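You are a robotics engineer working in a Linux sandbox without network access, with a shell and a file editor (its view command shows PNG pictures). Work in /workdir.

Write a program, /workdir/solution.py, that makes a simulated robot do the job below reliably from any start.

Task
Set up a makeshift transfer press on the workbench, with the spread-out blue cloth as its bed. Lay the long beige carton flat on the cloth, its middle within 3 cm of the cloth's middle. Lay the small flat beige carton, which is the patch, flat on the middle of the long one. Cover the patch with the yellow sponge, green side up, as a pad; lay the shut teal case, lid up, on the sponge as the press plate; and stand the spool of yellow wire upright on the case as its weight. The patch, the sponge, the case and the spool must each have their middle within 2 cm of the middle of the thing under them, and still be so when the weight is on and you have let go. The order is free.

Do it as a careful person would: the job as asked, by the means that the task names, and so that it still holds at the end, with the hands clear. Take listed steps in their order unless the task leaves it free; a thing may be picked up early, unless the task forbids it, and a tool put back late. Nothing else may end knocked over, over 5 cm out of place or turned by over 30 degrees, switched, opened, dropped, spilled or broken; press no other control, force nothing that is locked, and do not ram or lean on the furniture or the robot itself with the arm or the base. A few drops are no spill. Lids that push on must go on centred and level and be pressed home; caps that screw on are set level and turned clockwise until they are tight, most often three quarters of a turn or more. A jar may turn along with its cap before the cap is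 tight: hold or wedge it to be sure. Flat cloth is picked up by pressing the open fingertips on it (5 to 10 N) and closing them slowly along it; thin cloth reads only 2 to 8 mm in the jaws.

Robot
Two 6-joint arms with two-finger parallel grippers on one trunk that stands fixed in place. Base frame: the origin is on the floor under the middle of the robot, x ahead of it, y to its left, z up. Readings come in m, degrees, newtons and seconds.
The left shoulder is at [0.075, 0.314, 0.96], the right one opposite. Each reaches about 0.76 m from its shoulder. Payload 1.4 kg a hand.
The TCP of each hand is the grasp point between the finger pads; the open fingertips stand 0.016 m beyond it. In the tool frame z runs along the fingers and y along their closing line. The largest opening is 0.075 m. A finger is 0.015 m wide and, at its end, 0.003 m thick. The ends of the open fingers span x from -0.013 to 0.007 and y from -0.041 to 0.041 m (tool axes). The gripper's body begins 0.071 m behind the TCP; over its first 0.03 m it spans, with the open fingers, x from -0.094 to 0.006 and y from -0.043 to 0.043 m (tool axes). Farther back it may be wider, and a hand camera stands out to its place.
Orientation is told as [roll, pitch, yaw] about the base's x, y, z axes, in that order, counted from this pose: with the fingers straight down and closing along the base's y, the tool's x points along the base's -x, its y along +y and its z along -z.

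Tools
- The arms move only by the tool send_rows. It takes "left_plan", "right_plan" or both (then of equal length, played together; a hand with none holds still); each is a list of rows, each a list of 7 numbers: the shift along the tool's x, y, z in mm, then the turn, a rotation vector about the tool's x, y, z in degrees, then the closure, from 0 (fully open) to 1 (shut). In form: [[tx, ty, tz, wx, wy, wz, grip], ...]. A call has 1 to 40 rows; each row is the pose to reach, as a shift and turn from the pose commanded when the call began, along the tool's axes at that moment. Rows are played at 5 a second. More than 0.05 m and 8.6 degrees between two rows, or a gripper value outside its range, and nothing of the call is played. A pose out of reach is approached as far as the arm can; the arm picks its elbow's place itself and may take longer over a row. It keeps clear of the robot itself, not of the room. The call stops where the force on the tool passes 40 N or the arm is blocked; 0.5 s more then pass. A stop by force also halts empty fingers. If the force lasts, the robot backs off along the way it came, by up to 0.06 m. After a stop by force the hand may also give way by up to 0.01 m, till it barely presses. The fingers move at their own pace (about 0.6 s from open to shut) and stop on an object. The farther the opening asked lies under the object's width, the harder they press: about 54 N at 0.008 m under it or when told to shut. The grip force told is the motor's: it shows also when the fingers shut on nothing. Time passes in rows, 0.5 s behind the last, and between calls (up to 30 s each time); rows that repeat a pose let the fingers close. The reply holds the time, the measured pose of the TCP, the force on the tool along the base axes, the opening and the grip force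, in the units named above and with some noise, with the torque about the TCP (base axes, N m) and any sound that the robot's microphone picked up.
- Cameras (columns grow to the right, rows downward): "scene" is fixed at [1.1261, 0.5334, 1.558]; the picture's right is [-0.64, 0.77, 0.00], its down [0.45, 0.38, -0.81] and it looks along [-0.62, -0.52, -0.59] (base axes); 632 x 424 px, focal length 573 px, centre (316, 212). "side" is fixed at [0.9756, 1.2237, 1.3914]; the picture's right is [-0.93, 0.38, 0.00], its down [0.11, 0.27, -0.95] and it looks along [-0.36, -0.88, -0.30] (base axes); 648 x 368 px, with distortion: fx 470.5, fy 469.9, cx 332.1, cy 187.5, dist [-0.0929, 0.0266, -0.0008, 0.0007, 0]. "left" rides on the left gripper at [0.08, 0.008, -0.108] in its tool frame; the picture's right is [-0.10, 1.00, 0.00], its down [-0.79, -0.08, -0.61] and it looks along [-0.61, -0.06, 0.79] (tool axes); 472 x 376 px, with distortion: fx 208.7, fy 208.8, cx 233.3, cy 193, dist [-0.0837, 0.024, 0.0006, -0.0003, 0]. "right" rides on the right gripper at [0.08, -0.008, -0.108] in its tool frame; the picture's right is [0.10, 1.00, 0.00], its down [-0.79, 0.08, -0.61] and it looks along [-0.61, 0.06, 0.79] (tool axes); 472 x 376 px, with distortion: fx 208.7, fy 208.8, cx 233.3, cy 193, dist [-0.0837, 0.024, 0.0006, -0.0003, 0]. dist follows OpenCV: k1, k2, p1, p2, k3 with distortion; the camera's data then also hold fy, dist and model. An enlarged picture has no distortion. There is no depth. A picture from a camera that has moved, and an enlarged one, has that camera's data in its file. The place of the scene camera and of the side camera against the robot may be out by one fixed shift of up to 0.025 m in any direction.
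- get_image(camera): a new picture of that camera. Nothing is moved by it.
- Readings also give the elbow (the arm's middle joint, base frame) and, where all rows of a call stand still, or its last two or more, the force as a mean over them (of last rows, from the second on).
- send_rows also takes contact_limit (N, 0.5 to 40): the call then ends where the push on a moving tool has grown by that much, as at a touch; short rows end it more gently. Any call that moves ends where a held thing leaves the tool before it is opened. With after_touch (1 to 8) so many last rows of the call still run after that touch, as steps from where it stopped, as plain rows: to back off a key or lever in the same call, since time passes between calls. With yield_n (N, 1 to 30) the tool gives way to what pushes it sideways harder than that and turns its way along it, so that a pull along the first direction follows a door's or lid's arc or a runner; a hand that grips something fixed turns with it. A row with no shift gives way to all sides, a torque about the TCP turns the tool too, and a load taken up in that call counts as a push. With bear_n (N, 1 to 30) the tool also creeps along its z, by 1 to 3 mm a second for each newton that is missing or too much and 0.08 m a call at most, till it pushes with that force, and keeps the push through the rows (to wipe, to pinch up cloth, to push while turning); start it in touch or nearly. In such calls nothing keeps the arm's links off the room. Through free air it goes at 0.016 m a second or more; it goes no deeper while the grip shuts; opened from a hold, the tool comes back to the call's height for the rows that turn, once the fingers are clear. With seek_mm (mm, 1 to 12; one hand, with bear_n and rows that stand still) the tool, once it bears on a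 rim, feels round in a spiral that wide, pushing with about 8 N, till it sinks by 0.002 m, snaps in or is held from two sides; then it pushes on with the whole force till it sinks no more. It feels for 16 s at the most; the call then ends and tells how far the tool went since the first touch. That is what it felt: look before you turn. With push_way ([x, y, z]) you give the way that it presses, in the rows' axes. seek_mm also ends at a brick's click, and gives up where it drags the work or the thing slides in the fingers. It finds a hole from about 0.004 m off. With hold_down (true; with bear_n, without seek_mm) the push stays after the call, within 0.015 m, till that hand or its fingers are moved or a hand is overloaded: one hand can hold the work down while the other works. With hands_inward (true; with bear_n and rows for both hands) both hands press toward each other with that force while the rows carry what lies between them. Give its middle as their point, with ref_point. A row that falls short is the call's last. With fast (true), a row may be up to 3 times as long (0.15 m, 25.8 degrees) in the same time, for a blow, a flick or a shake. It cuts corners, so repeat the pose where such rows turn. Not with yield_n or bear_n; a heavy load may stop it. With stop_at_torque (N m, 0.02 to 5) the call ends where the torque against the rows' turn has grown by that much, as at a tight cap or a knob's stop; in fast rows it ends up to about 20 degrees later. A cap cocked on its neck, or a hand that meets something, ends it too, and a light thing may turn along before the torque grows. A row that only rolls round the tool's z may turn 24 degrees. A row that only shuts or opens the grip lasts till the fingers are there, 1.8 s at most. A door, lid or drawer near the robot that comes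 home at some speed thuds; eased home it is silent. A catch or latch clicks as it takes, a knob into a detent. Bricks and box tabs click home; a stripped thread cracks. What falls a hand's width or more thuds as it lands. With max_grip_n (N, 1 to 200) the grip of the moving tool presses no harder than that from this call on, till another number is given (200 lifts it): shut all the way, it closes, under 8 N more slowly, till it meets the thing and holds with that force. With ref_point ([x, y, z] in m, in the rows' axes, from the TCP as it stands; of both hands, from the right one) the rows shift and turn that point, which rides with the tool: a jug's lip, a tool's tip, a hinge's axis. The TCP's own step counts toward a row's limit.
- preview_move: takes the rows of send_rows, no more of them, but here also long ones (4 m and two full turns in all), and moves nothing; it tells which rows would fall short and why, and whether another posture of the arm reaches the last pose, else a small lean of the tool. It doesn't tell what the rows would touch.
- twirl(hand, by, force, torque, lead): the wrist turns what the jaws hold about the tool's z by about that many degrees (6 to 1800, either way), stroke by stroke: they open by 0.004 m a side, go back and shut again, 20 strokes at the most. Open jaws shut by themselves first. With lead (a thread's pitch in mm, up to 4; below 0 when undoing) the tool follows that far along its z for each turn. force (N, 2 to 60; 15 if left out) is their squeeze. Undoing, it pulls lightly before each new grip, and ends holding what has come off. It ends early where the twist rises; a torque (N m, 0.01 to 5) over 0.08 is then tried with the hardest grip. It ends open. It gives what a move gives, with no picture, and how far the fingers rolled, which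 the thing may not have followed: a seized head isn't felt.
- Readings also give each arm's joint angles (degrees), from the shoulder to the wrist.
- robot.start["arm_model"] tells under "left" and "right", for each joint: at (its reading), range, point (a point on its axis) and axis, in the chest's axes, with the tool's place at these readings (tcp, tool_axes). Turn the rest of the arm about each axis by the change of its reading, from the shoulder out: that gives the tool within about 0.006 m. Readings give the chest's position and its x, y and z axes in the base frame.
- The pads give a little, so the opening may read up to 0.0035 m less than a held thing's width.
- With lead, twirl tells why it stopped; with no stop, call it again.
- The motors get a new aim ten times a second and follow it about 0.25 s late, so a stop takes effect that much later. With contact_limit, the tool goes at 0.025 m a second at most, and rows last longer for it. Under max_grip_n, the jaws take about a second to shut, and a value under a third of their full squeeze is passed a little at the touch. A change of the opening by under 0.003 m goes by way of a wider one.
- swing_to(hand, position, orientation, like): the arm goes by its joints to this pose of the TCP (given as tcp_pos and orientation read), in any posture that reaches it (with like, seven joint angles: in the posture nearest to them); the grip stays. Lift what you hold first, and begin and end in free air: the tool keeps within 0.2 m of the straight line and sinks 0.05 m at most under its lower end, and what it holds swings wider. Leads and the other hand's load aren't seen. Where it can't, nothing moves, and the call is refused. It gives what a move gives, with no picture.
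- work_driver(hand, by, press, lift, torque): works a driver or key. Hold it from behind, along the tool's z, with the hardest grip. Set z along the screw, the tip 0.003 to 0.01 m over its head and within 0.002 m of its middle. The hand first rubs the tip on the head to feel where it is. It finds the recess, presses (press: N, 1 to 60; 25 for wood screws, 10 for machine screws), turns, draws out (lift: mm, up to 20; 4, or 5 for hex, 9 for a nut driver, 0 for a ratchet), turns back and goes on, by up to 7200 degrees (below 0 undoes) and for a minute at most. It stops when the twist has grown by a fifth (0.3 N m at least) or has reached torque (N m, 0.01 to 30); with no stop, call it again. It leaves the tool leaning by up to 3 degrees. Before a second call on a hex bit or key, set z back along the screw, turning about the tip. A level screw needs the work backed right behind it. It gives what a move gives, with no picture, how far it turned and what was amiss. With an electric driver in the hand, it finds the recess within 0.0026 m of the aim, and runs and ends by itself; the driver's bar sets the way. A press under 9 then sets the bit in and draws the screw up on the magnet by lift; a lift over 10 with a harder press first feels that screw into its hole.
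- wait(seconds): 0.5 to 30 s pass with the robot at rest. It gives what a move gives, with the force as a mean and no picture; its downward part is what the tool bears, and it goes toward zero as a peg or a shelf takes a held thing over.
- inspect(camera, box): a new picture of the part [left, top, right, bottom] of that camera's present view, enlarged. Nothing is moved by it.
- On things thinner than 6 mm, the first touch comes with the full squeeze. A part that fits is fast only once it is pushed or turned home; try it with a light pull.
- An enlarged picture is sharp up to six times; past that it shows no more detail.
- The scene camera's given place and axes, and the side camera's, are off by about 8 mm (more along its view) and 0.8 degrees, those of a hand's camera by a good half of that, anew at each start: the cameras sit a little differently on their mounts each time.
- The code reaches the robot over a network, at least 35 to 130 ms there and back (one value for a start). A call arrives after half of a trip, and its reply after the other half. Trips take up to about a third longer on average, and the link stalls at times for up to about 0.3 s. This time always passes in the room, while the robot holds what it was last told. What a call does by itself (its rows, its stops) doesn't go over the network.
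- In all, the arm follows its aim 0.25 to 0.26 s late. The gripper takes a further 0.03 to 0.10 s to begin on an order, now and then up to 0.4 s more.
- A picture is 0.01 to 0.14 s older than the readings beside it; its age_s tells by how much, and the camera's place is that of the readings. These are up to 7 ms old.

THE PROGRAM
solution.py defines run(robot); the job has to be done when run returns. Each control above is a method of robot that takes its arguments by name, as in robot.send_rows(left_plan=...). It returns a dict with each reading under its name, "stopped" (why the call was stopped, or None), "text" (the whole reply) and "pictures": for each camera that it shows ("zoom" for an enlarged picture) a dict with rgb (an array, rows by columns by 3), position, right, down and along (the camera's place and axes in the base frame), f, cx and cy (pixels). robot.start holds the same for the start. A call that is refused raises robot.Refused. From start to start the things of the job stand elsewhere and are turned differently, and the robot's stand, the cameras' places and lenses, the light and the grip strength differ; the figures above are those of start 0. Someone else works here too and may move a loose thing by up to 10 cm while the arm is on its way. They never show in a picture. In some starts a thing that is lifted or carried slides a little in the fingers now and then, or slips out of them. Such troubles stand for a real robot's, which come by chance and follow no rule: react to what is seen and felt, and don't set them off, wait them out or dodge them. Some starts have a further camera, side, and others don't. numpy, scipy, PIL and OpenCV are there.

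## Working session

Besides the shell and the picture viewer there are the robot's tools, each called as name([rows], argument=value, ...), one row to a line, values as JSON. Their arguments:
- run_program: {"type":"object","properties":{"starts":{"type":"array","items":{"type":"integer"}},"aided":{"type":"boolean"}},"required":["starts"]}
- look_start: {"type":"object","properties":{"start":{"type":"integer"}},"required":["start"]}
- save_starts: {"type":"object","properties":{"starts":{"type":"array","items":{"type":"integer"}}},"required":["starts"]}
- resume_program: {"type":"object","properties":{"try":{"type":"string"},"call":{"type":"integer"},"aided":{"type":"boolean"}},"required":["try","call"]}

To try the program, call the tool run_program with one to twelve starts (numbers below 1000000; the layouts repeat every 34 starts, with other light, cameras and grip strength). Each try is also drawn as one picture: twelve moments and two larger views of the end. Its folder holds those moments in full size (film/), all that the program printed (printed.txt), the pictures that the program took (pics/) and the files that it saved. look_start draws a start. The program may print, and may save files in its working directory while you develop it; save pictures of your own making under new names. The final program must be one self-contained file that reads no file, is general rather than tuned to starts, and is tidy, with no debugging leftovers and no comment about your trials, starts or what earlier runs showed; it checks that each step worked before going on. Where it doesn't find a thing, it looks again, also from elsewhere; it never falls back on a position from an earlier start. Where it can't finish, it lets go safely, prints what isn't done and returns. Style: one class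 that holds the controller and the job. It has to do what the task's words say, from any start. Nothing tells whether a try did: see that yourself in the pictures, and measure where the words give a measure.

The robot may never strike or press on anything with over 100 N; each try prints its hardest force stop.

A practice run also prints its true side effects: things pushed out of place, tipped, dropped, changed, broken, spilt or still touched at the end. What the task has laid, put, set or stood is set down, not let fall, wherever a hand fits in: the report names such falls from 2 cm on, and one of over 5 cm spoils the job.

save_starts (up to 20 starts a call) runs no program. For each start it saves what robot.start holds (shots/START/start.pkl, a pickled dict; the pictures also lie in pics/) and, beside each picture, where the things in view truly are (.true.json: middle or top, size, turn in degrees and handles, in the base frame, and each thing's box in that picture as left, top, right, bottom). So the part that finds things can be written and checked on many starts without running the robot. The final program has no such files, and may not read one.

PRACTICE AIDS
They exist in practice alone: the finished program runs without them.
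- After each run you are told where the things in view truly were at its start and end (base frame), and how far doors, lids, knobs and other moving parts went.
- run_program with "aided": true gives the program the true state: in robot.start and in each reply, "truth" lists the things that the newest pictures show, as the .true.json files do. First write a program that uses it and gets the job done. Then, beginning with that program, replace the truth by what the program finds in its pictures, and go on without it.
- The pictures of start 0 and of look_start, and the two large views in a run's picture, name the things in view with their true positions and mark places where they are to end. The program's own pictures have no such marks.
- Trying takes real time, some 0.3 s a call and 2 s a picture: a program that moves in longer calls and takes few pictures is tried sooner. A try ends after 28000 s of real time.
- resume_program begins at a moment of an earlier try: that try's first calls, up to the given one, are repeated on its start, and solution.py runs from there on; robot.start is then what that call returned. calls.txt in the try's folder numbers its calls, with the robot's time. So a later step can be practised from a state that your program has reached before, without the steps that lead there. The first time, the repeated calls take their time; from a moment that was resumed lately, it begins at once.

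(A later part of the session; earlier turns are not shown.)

```bash
cd /workdir; ls; ls dev runs; cat dev/base.py
```

```text
dev
pics
runs
shots
solution.py
start0
dev:
base.py
col.py
col2.py
e1.py
e2.py
e3.py
e4.py
e5.py
lay.py
m0.png
m10.png
m20.png
m30.png
mont.py
pnp1.py
summ.py
v.png
v2.png
vis0.py

runs:
003_start1
004_start8
005_start30
006_start12
006_start25
007_start10
007_start4
import numpy as np, cv2, pickle, time
from scipy.spatial.transform import Rotation as Rot
_f=open("verbose.txt","w")
def vprint(*a): print(*a,file=_f,flush=True)
R0=np.diag([-1.,1.,-1.])
def pose(r,h):
    return np.array(r[h+'_tcp_pos'],float), Rot.from_euler('xyz',r[h+'_orientation'],degrees=True).as_matrix()@R0
def ori(az,tilt,roll=0):
    return Rot.from_euler('z',az,degrees=True).as_matrix()@Rot.from_euler('y',-tilt,degrees=True).as_matrix()@R0@Rot.from_euler('z',roll,degrees=True).as_matrix()
class X:
    def __init__(s,robot):
        s.robot=robot; s.r=robot.start; s.log=[('start',robot.start)]; s.g={'left':0.,'right':0.}
    def call(s,name,tag='',**k):
        r=getattr(s.robot,name)(**k); s.log.append((tag or name,r))
        if 'left_tcp_pos' in r: s.r=r
        return r
    def move(s,h,p,R=None,step=0.025,rstep=6,hold=0,tag='',**k):
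        p0,Q=pose(s.r,h); R=Q if R is None else R
        d=Q.T@(np.array(p)-p0); w=Rot.from_matrix(Q.T@R).as_rotvec(degrees=True)
        n=int(min(38,max(1,np.ceil(max(np.linalg.norm(d)/step,np.linalg.norm(w)/rstep)))))
        rows=[[*map(float,d*1000*i/n),*map(float,w*i/n),s.g[h]] for i in range(1,n+1)]
        rows+=[rows[-1]]*hold
        r=s.call('send_rows',tag,**{h+'_plan':rows},**k)
        p1,Q1=pose(r,h)
        vprint(tag,h,"t",r["clock"],"p",p1,"err",np.round((p1-p)*1000,1),'rot',np.round(Rot.from_matrix(Q1@R.T).as_rotvec(degrees=True),1),'F',r[h+'_contact_force'],'q',r[h+'_joint angles'],r['stopped'])
        return r
    def grip(s,h,g,n=3,**k):
        s.g[h]=g
        r=s.call('send_rows','grip',**{h+'_plan':[[0,0,0,0,0,0,g]]*n},**k)
        print('grip',h,g,r[h+'_finger_gap'],r[h+'_grip_force'],r['stopped'])
        return r
    def save(s):
        pickle.dump(s.log,open('log.pkl','wb'))
    def bear(s,h,n,way=(0,0,-1),rows=8,tag='bear',shift=None,**k):
        p0,Q=pose(s.r,h)
        d=np.zeros(3) if shift is None else Q.T@np.array(shift)*1000
        r=s.call('send_rows',tag,**{h+'_plan':[[*map(float,d*i/rows),0,0,0,s.g[h]] for i in range(1,rows+1)]},bear_n=n,push_way=[float(v) for v in Q.T@np.array(way,float)],**k)
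        p1,Q1=pose(r,h)
        print(tag,h,'t',r['clock'],'p',p1,'moved',np.round((p1-p0)*1000,1),'rot',np.round(Rot.from_matrix(Q1@Q.T).as_rotvec(degrees=True),1),'F',r[h+'_contact_force'],r['stopped'], {k:v for k,v in r.items() if not k.startswith(('left','right','chest')) and k not in('text','truth','pictures','clock','stopped')})
        return r
    def look(s,c,tag=''):
        r=s.call('get_image',tag or 'pic',camera=c); s.log[-1]=(s.log[-1][0],dict(s.r,**r)); return r
    def go(s,h,p,R=None,tag='go',n=5,**k):
        for i in range(n):
            r=s.move(h,p,R,tag=tag,**k)
            if np.linalg.norm(pose(r,h)[0]-p)<.003: break
        return r
    def truth(s,name):
        r=s.call('get_image','scene',camera='scene')
        t=[t for t in r['truth'] if t['name']==name][0]
        print('   TRUTH',name,t['centre'],t.get('yaw'),t.get('tilt')); return np.array(t['centre'])
def ik(h,p,R):
    base=np.array([.06,.3 if h=='left' else -.3,.96]); W=p-.044*R[:,0]-.1664*R[:,2]-base
    u=np.array([W[0],W[1],0]); r=np.linalg.norm(u); u/=r; n=np.array([-u[1],u[0],0])
    z=R[:,2]; d=np.array([z@u,z[2]]); d/=np.linalg.norm(d)
    P=np.array([r-.02,W[2]])-.074*d
    return np.linalg.norm(P)
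```

```bash
cd /workdir; cat dev/vis0.py; cat dev/e5.py; cat dev/lay.py; cat dev/mont.py
```

```text
import numpy as np, cv2
from scipy.spatial.transform import Rotation as Rot
from scipy.ndimage import map_coordinates
def ramp(x,lo,hi): return np.clip((x-lo)/(hi-lo),0,1)
def block(l,w,z0,z1,r=0):
    if r: ring=[(sx*(l/2-r)+r*np.cos(a),sy*(w/2-r)+r*np.sin(a)) for k,(sx,sy) in enumerate(((1,1),(-1,1),(-1,-1),(1,-1))) for a in np.radians(90*k+np.linspace(0,90,7))]
    else: ring=[(l/2,w/2),(-l/2,w/2),(-l/2,-w/2),(l/2,-w/2)]
    return np.array([(x,y,z) for z in (z0,z1) for x,y in ring])
SH={'long':block(.168,.049,0,.016),'patch':block(.042,.03,0,.012),'case':block(.07,.05,0,.026),'sponge':block(.096,.066,0,.032,.008),'spool':block(.056,.056,0,.04,.028)}
def cast_of(rgb):
    L=np.log(cv2.GaussianBlur(rgb,(0,0),.7).astype(np.float32)+4); a=L[...,0]-L[...,1]; b=L[...,2]-L[...,1]
    k=(b>.3)&(a<-.2)&(a>-.65)&(L[...,1]>3.7)
    return None if k.sum()<1500 else np.array([np.median(a[k])+.52,np.median(b[k])-.75,np.median(L[...,1][k])+.7])
class View:
    def __init__(s,p,cast):
        rgb=p['rgb']; s.f=p['f']; s.c=np.array([p['cx'],p['cy']])
        if 'dist' in p:
            K=np.array([[p['f'],0,p['cx']],[0,p['fy'],p['cy']],[0,0,1]]); K2=K.copy(); K2[1,1]=p['f']
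            rgb=cv2.undistort(rgb,K,np.array(p['dist']),None,K2)
        s.rgb=rgb; s.o=np.array(p['position']); u,_,vt=np.linalg.svd(np.array([p['right'],p['down'],p['along']])); s.A=u@vt
        L=np.log(cv2.GaussianBlur(rgb,(0,0),.7).astype(np.float32)+4)
        s.a=L[...,0]-L[...,1]-cast[0]; s.b=L[...,2]-L[...,1]-cast[1]; s.l=L[...,1]-cast[2]
    def proj(s,P):
        q=(P-s.o)@s.A.T; return s.c+s.f*q[...,:2]/np.maximum(q[...,2:],.005)
    def map(s,k):
        a,b,l=s.a,s.b,s.l
        if k=='cloth': return ramp(b,.15,.45)*ramp(a,-.85,-.65)
        if k=='case': return ramp(-a,.3,.7)*ramp(b,0,.15)*ramp(-a-b,-.05,.15)
        if k in('long','patch'): return ramp(b,.04,.13)*ramp(b,.3,.22)*ramp(a,-.115,-.06)*ramp(l,-1.5,-1.2)
        green=ramp(-a,.12,.36)*ramp(b,.12,.02); yellow=ramp(-b,.1,.4)*ramp(a,.3,.2)
        if k=='sponge': return np.maximum(green,yellow)
        if k=='spool': return np.maximum(yellow,ramp(b,.05,.15)*ramp(b,.35,.27)*ramp(a,-.25,-.18)*ramp(l,-.6,-.3))
def outline(v,V):
    px=v.proj(V); idx=cv2.convexHull(px.astype(np.float32),returnPoints=False)[:,0]
    per=np.linalg.norm(px[idx]-px[np.roll(idx,1)],axis=1).sum(); S=[];Nn=[]; c=px.mean(0)
    for i,j in zip(idx,np.roll(idx,1)):
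        e=px[j]-px[i]; L=np.linalg.norm(e)
        if L<.3: continue
        n=np.array([e[1],-e[0]])/L; n*=np.sign(n@(px[i]-c)); m=max(1,int(L/per*80))
        for t in (np.arange(m)+.5)/m: S.append(V[i]+t*(V[j]-V[i])); Nn.append(n)
    return np.array(S),np.array(Nn)
def edges(M,px,n,reach):
    t=np.arange(-reach-2,reach+2.1,.5); Q=px[:,None]+t[None,:,None]*n[:,None]
    pr=map_coordinates(M,[Q[...,1],Q[...,0]],order=1,cval=np.nan)
    drop=pr[:,:-8]-pr[:,8:]; tt=t[4:-4]; drop=np.nan_to_num(drop)
    sc=drop*np.exp(-.5*(tt/reach)**2); k=sc.argmax(1); r=np.arange(len(px))
    g=np.nan_to_num(np.maximum(pr[:,:-1]-pr[:,1:],0)); tg=(t[1:]+t[:-1])/2
    w=g*(np.abs(tg[None]-tt[k][:,None])<2.5); off=(w*tg).sum(1)/(w.sum(1)+1e-9)
    return off,drop[r,k]
def pnp(v,bodies,pivot,x0=None,draw=None):
    """camera error (rotation about pivot, shift) with bodies at known poses"""
    o0,A0=v.o.copy(),v.A.copy(); x=np.zeros(6) if x0 is None else x0.copy(); sig=np.array([.1]*3+[.03]*3)
    def setx(x):
        R=Rot.from_rotvec(x[:3]).as_matrix(); v.o=pivot+R@(o0-pivot)+x[3:]; v.A=A0@R.T
    maps={k:v.map(k) for k,_ in bodies}
    dark=(v.l<-1.0)&(np.abs(v.a+.12)<.15)
    for reach in (25,25,20,15,12,8,6,4,3,3,3):
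        setx(x); S=[];Nn=[];T=[];W=[]
        for k,V in bodies:
            if k=='cloth':
                Sx=V; px=v.proj(V); e=np.roll(px,-1,0)-np.roll(px,1,0); n=np.stack([e[:,1],-e[:,0]],1); n/=np.linalg.norm(n,axis=1)[:,None]+1e-9
                pin=v.proj(V+.002*(V.mean(0)-V)/.16); n*=np.sign(((px-pin)*n).sum(1))[:,None]
                ok=((V-v.o)@v.A[2])>.03; Sx,n=Sx[ok],n[ok]
            else:
                if ((V-v.o)@v.A[2]).min()<.02: continue
                Sx,n=outline(v,V)
            if not len(Sx): continue
            px=v.proj(Sx); off,d=edges(maps[k],px,n,reach); tg=px+off[:,None]*n
            q=tg+2.5*n; dk=map_coordinates(dark.astype(np.float32),[q[:,1],q[:,0]],order=1,cval=1)
            S.append(Sx);Nn.append(n);T.append(tg);W.append((d>.4)*(dk<.3)/(1+(off/(reach/3))**2))
        S,Nn,T,W=map(np.concatenate,(S,Nn,T,W))
        def res(x): setx(x); return ((v.proj(S)-T)*Nn).sum(1)
        r=res(x); J=np.stack([(res(x+np.eye(6)[i]*1e-5)-r)/1e-5 for i in range(6)],1)
        H=J.T@(J*W[:,None])/9+np.diag(1/sig**2); x=x-np.linalg.solve(H,J.T@(W*r)/9+x/sig**2)
    r=res(x)
    if draw is not None:
        im=cv2.resize(v.rgb,None,fx=2,fy=2)
        for p,w in zip(v.proj(S),W):
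            if np.abs(p).max()<3000: cv2.circle(im,tuple(int(u*2+1) for u in p),1,(255,0,0) if w>.3 else (255,255,0),-1)
        draw.append(im)
    return x,np.sqrt((W*r*r).sum()/W.sum()),W.sum(),np.sqrt(np.diag(np.linalg.inv(H)))
NAMES={'long':'test leads carton','patch':'bits carton','sponge':'sponge','case':'teal bit case','spool':'small yellow wire spool'}
def bodies_of(truth):
    T={t['name']:t for t in truth}; B=[]
    for k,n in NAMES.items():
        if n not in T: continue
        t=T[n]; c=np.array(t['centre'])
        if k=='sponge':
            C=np.array(t['corners']); e=max((C[1]-C[0],C[2]-C[1]),key=lambda e:np.hypot(*e[:2])); yaw=np.degrees(np.arctan2(e[1],e[0])); c[2]-=.016
        else: yaw=t['yaw']+90; c[2]=t['foot_top_z'][0]
        B.append((k,SH[k]@Rot.from_euler('z',yaw,degrees=True).as_matrix().T+c))
    return B
def run(robot):
    x=X(robot)
    try:
        sc=robot.start['pictures']['scene']
        for t in robot.start['truth']:
            if t['name'] in('sponge','small yellow wire spool','teal bit case','bits carton','test leads carton'):
                q=np.array([sc['right'],sc['down'],sc['along']])@(np.array(t['centre'])-sc['position']); u,v=sc['cx']+sc['f']*q[0]/q[2],sc['cy']+sc['f']*q[1]/q[2]
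                x.call('inspect',camera='scene',box=[int(max(0,u-60)),int(max(0,v-40)),int(u+60),int(min(424,v+40))])
        c=x.truth('small yellow wire spool'); h='right'
        p,R=pose(x.r,h); x.go(h,p+[0,0,.14],ori(0,30),tag='up',n=2)
        x.g[h]=1
        u=np.array([c[0]-.06,c[1]+.3,0]); rr=np.linalg.norm(u); u/=rr; az=np.degrees(np.arctan2(u[1],u[0]))
        for k in range(2):
            R=ori(az,74,-45)
            tip=c+[0,0,.02]+u*.005
            while ik(h,tip-R@[.007,0,.016]+[0,0,.01],R)>.515: tip-=u*.001
            print('tip offset',(tip-c)@u)
            P=tip-R@[.007,0,.016]
            x.go(h,P-u*.05+[0,0,.07],R,n=2)
            x.go(h,P+[0,0,.025],R)
            x.look('right')
            x.bear(h,1,rows=15)
            x.look('right'); x.truth('small yellow wire spool')
            x.bear(h,1,rows=15,shift=-u*.04)
            x.look('right'); x.truth('small yellow wire spool')
            x.go(h,pose(x.r,h)[0]+[0,0,.04],R,n=3)
            c=x.truth('small yellow wire spool')
        if abs(c[1]+.225)<.03:
            x.go(h,[.6,-.3,1.05],ori(0,60),n=2)
            x.go(h,[.55,-.39,1.05],ori(-60,70),n=2)
            x.bear(h,1,way=(0,-1,0),rows=25); x.bear(h,1,way=(0,-1,0),rows=15); x.look('scene')
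    finally:
        x.save()
import pickle,json,glob,numpy as np
def truth(s):
    T={}
    for f in glob.glob(f'/workdir/shots/{s}/pics/*.true.json'):
        for t in json.load(open(f))['things']: T[t['name']]=t
    return T
N={'cloth':'microfibre cloth','long':'test leads carton','patch':'bits carton','sponge':'sponge','case':'teal bit case','spool':'small yellow wire spool'}
if __name__=='__main__':
  for s in range(34):
    T=truth(s); o=f'{s:2d} '
    for k,n in N.items():
        c=np.array(T[n]['centre'])
        o+=f"{k} {np.hypot(c[0]-.06,c[1]-.3):.3f}/{np.hypot(c[0]-.06,c[1]+.3):.3f}  "
    C=np.array(T['sponge']['corners']); e=C[2]-C[1]; 
    print(o, 'sp', np.round(np.linalg.norm(C[:,:2]-np.roll(C[:,:2],1,0),axis=1),3))
import sys
from PIL import Image, ImageDraw
def mont(files,out,cols=3,scale=1.0):
    ims=[Image.open(f).convert('RGB') for f in files]
    ims=[i.resize((int(i.width*scale),int(i.height*scale)),Image.LANCZOS) for i in ims]
    w=max(i.width for i in ims); h=max(i.height for i in ims)
    M=Image.new('RGB',(w*min(cols,len(ims)),h*((len(ims)+cols-1)//cols)))
    for k,(i,f) in enumerate(zip(ims,files)):
        ImageDraw.Draw(i).text((3,3),f.split('/')[-1],fill=(255,0,0)); M.paste(i,((k%cols)*w,(k//cols)*h))
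    M.save(out)
if __name__=='__main__': mont(sys.argv[3:],'/workdir/dev/v.png',int(sys.argv[1]),float(sys.argv[2]))
```

```bash
cd /workdir; ls runs/007_start4/pics runs/007_start10/pics; cat runs/007_start4/verbose.txt runs/007_start4/printed.txt | cut -c1-260; python dev/mont.py 3 0.8 $(ls runs/007_start4/pics/*zoom*.png) runs/007_start4/pics/*scene.png | head -3
```

```text
runs/007_start10/pics:
000_left.json
000_left.png
000_right.json
000_right.png
000_scene.json
000_scene.png
000_side.json
000_side.png
001_zoom.json
001_zoom.png
002_zoom.json
002_zoom.png
003_zoom.json
003_zoom.png
004_zoom.json
004_zoom.png
005_zoom.json
005_zoom.png
006_scene.json
006_scene.png
018_right.json
018_right.png
020_right.json
020_right.png
021_scene.json
021_scene.png
023_right.json
023_right.png
024_scene.json
024_scene.png
028_scene.json
028_scene.png
034_right.json
034_right.png
037_right.json
037_right.png
038_scene.json
038_scene.png
040_right.json
040_right.png
041_scene.json
041_scene.png
045_scene.json
045_scene.png
053_scene.json
053_scene.png

runs/007_start4/pics:
000_left.json
000_left.png
000_right.json
000_right.png
000_scene.json
000_scene.png
000_side.json
000_side.png
001_zoom.json
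001_zoom.png
002_zoom.json
002_zoom.png
003_zoom.json
003_zoom.png
004_zoom.json
004_zoom.png
005_zoom.json
005_zoom.png
006_scene.json
006_scene.png
018_right.json
018_right.png
020_right.json
020_right.png
021_scene.json
021_scene.png
023_right.json
023_right.png
024_scene.json
024_scene.png
028_scene.json
028_scene.png
036_right.json
036_right.png
038_right.json
038_right.png
039_scene.json
039_scene.png
041_right.json
041_right.png
042_scene.json
042_scene.png
046_scene.json
046_scene.png
up right t 2.6 p [ 0.3967 -0.2979  1.0212] err [-1.1  1.7 -3.2] rot [-0.1  1.   0.4] F [5.7, -1.1, 1.5] q [0.4, -2.6, 0.0, 99.8, 53.8, 90.1, 0.0] None
up right t 3.4 p [ 0.3983 -0.3001  1.0246] err [ 0.5 -0.5  0.2] rot [-0.1 -0.1 -0.1] F [5.3, 0.1, 3.3] q [0.1, -3.1, 0.0, 99.8, 53.2, 90.2, 0.1] None
go right t 7.3 p [ 0.7368 -0.1473  1.0303] err [-2.7 -4.5 11.1] rot [ 0.4 -0.6 -0.6] F [-15.0, -4.6, -2.1] q [16.2, 49.1, 0.0, 56.7, -0.5, 94.0, -43.6] None
go right t 8.1 p [ 0.7419 -0.1443  1.0217] err [ 2.4 -1.5  2.5] rot [-0.  -0.6 -0.3] F [-10.6, -3.4, -1.8] q [16.3, 51.1, 0.0, 54.9, -0.5, 93.8, -44.1] None
go right t 9.3 p [ 0.7863 -0.1307  0.9872] err [-2.   1.2 13. ] rot [ 0.3 -1.5  0.3] F [-8.2, -2.0, 1.0] q [16.2, 73.7, 0.0, 20.2, 10.7, 93.1, -44.2] None
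go right t 10.2 p [ 0.7861 -0.132   0.9622] err [ -2.2  -0.1 -12. ] rot [-0.4  0.9  0.2] F [3.6, 0.7, -0.8] q [16.1, 76.2, 0.0, 18.7, 12.0, 93.2, -44.2] None
go right t 11.1 p [ 0.7857 -0.132   0.9581] err [ -2.6  -0.1 -16.1] rot [-0.4  1.4  0.2] F [-2.5, -0.8, 0.5] q [16.1, 76.2, 0.0, 19.2, 12.0, 93.2, -44.2] None
go right t 11.9 p [ 0.7857 -0.1328  0.9602] err [ -2.6  -0.9 -14. ] rot [-0.5  1.2  0.2] F [6.3, 2.5, -1.7] q [16.0, 75.7, 0.0, 19.9, 11.8, 93.2, -44.2] None
go right t 12.9 p [ 0.7851 -0.1321  0.9795] err [-3.2 -0.2  5.3] rot [-0.  -0.1  0.2] F [-5.6, -1.3, 2.0] q [16.1, 74.6, 0.0, 18.7, 12.6, 93.2, -44.2] None
go right t 21.8 p [ 0.7505 -0.1388  0.9307] err [ -8.2  -3.7 -60.3] rot [-0.2  9.2 -1.1] F [-10.1, -3.2, -1.5] q [16.4, 62.8, 0.0, 45.3, 7.0, 93.8, -41.4] None
go right t 23.0 p [ 0.7587 -0.1374  0.9793] err [  0.   -2.3 -11.7] rot [ 0.3  1.  -0.5] F [8.5, 2.1, -0.9] q [16.4, 59.1, 0.0, 48.4, -0.5, 94.0, -43.2] None
go right t 23.8 p [ 0.7582 -0.1358  0.9838] err [-0.5 -0.7 -7.2] rot [-0.4  0.9 -0.3] F [12.4, 3.3, -1.1] q [16.6, 58.9, 0.0, 47.8, 0.4, 94.1, -43.9] None
go right t 25.0 p [ 0.7407 -0.142   1.0316] err [ 1.2  0.6 12.4] rot [ 0.3 -1.1 -0.1] F [9.9, 3.2, 1.4] q [16.4, 50.5, 0.0, 54.3, 0.1, 93.8, -43.9] None
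go right t 25.8 p [ 0.7387 -0.1428  1.016 ] err [-0.8 -0.2 -3.2] rot [-0.1  0.2  0.1] F [7.5, 2.6, 1.3] q [16.4, 50.5, 0.0, 56.7, -1.0, 93.5, -44.0] None
go right t 27.1 p [ 0.7857 -0.1294  0.9805] err [-2.6  2.3  6.3] rot [ 0.2 -0.5  0.3] F [-5.0, -0.7, 0.0] q [16.3, 75.3, 0.0, 17.5, 12.7, 93.2, -44.0] None
go right t 27.9 p [ 0.7854 -0.1294  0.9811] err [-2.9  2.3  6.9] rot [ 0.2 -0.5  0.3] F [-4.3, -0.6, -0.1] q [16.3, 75.3, 0.0, 17.4, 12.7, 93.2, -44.0] None
go right t 28.8 p [ 0.786  -0.1299  0.9803] err [-2.3  1.8  6.1] rot [ 0.2 -0.8  0.3] F [1.5, 1.3, -0.9] q [16.2, 74.3, 0.0, 19.9, 11.0, 93.2, -44.0] None
go right t 29.7 p [ 0.7862 -0.1315  0.9739] err [-2.1  0.2 -0.3] rot [ 0.1 -0.1  0.1] F [-5.8, -1.3, 0.3] q [16.2, 75.2, 0.0, 18.9, 11.7, 93.3, -44.0] None
go right t 38.6 p [ 0.7497 -0.1415  0.9256] err [-10.9  -5.1 -65.9] rot [-1.1  9.7 -0.9] F [-12.3, -4.4, -0.8] q [16.2, 63.0, 0.0, 45.6, 7.3, 93.7, -42.1] None
go right t 39.8 p [ 0.7627 -0.1382  0.9794] err [  2.1  -1.8 -12.1] rot [ 0.4  1.2 -0.5] F [-2.1, -0.5, -1.2] q [16.2, 60.7, 0.0, 45.1, 1.4, 93.8, -43.2] None
go right t 40.6 p [ 0.7616 -0.1376  0.993 ] err [ 1.  -1.2  1.5] rot [ 0.1  0.1 -0.2] F [6.1, 1.5, 0.6] q [16.3, 59.3, 0.0, 45.6, 1.2, 93.7, -43.8] None
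   TRUTH small yellow wire spool [0.806, -0.133, 0.92] 143.0 0
tip offset -0.0030000000000001666
bear right t 16.6 p [ 0.7903 -0.1292  0.955 ] moved [  5.2   2.9 -24.5] rot [ 0.9 -3.4  0.1] F [-3.4, -0.7, 1.1] None {}
   TRUTH small yellow wire spool [0.808, -0.132, 0.92] 143.0 0
bear right t 20.5 p [ 0.7587 -0.1351  0.951 ] moved [-31.6  -5.9  -4. ] rot [-0.8 -6.1  1.3] F [9.0, 2.2, 4.0] None {}
   TRUTH small yellow wire spool [0.805, -0.133, 0.92] 142.0 0
   TRUTH small yellow wire spool [0.805, -0.133, 0.92] 142.0 0
tip offset -0.002000000000000143
bear right t 33.4 p [ 0.7922 -0.1304  0.9553] moved [  6.    1.1 -18.6] rot [ 0.7 -3.6  0.1] F [5.5, 2.0, 2.9] None {}
   TRUTH small yellow wire spool [0.807, -0.132, 0.92] 142.0 0
bear right t 37.3 p [ 0.7606 -0.1364  0.9515] moved [-31.6  -6.   -3.8] rot [-0.5 -5.8  1.2] F [11.6, 3.6, 4.6] None {}
   TRUTH small yellow wire spool [0.803, -0.133, 0.92] 143.0 0
   TRUTH small yellow wire spool [0.803, -0.133, 0.92] 143.0 0
```

View /workdir/dev/v.png

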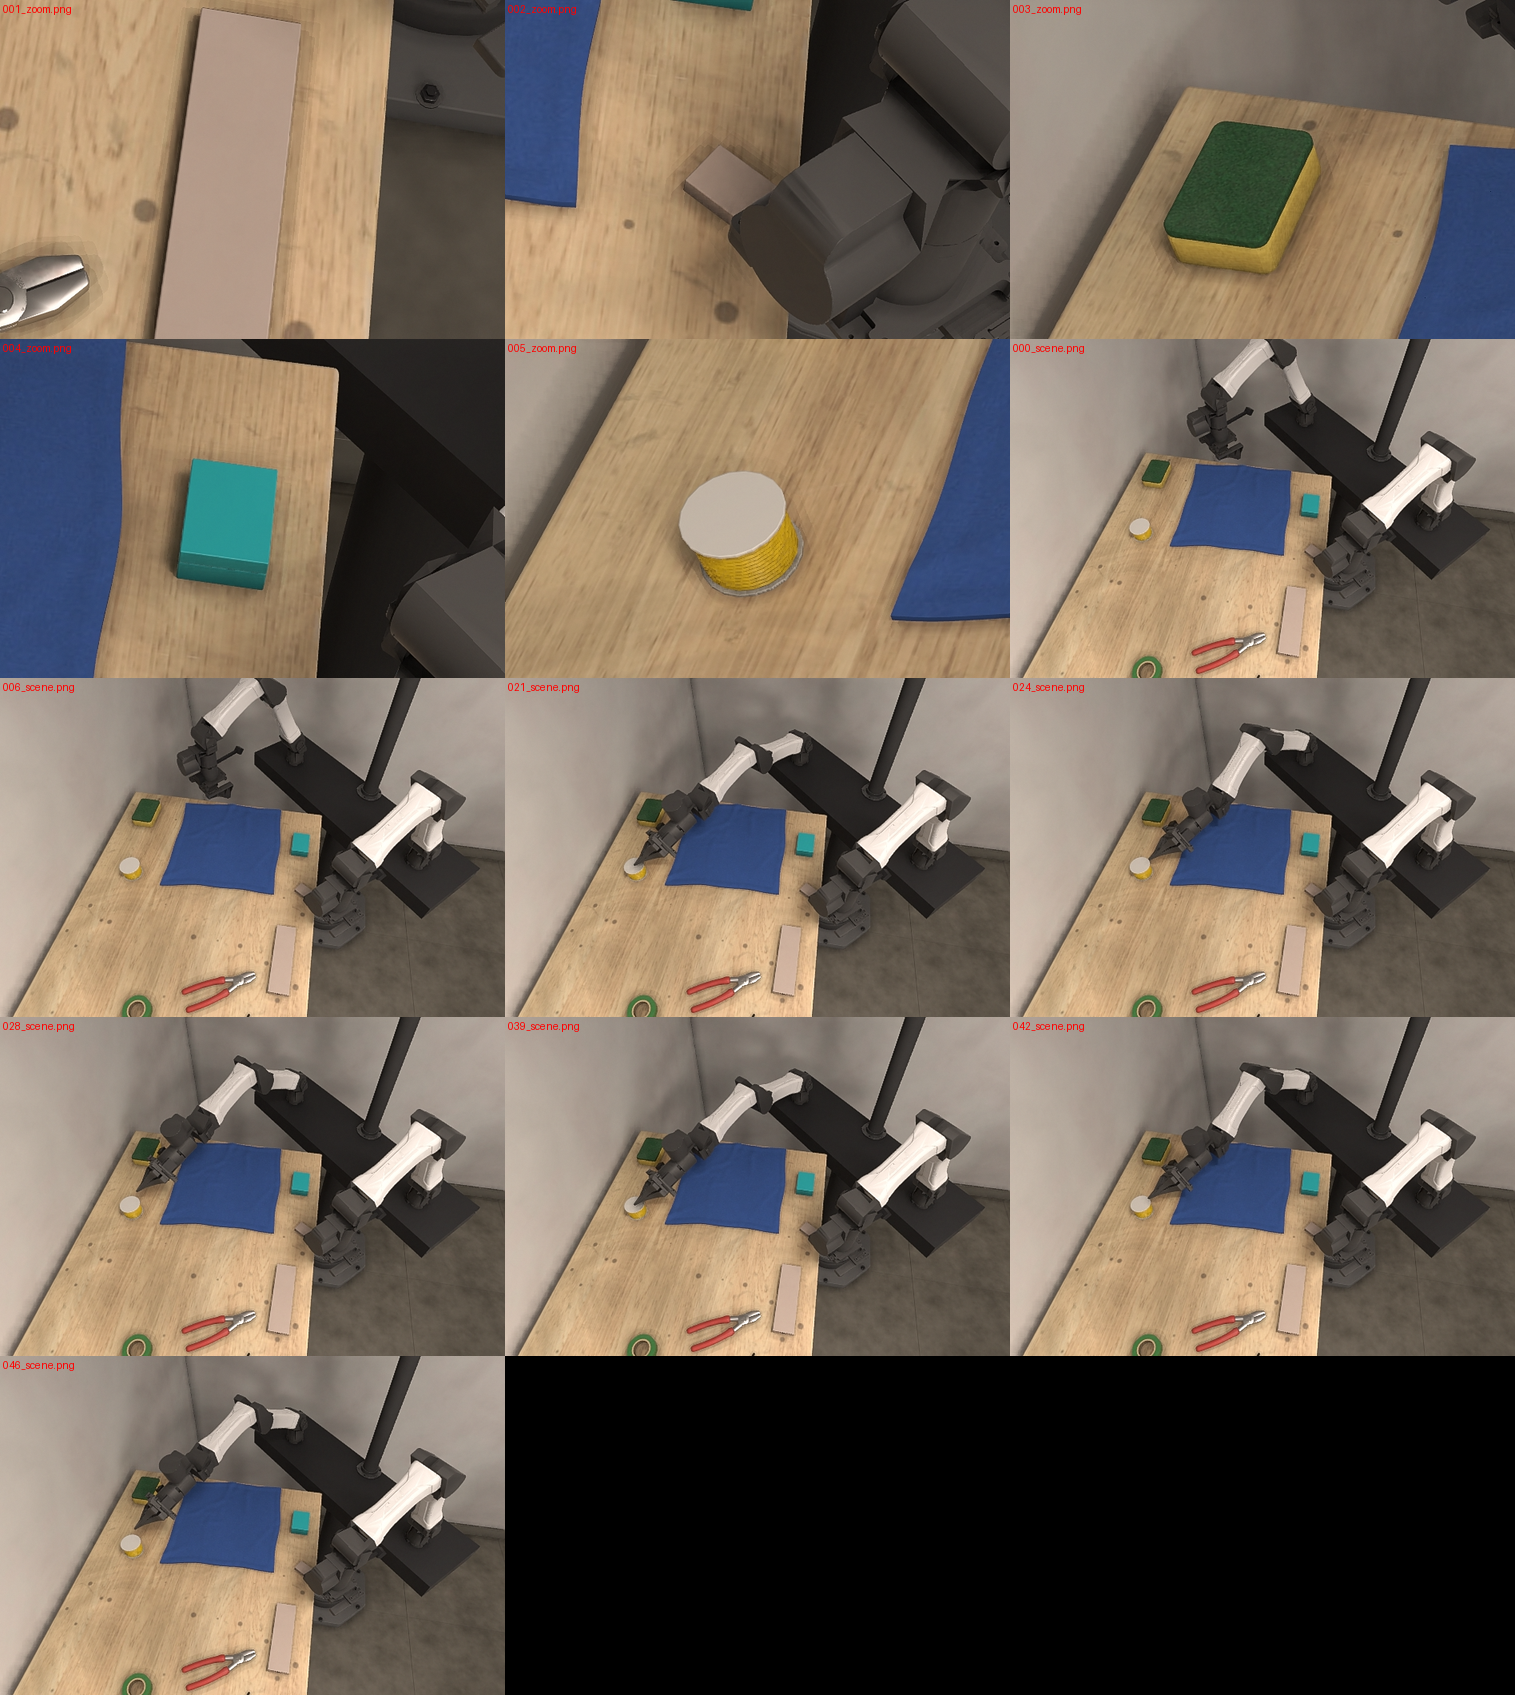

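```bash
cd /workdir; python dev/mont.py 3 1.1 runs/007_start4/pics/0{18,20,23,36,38,41}_right.png
```

```text
(no output)
```

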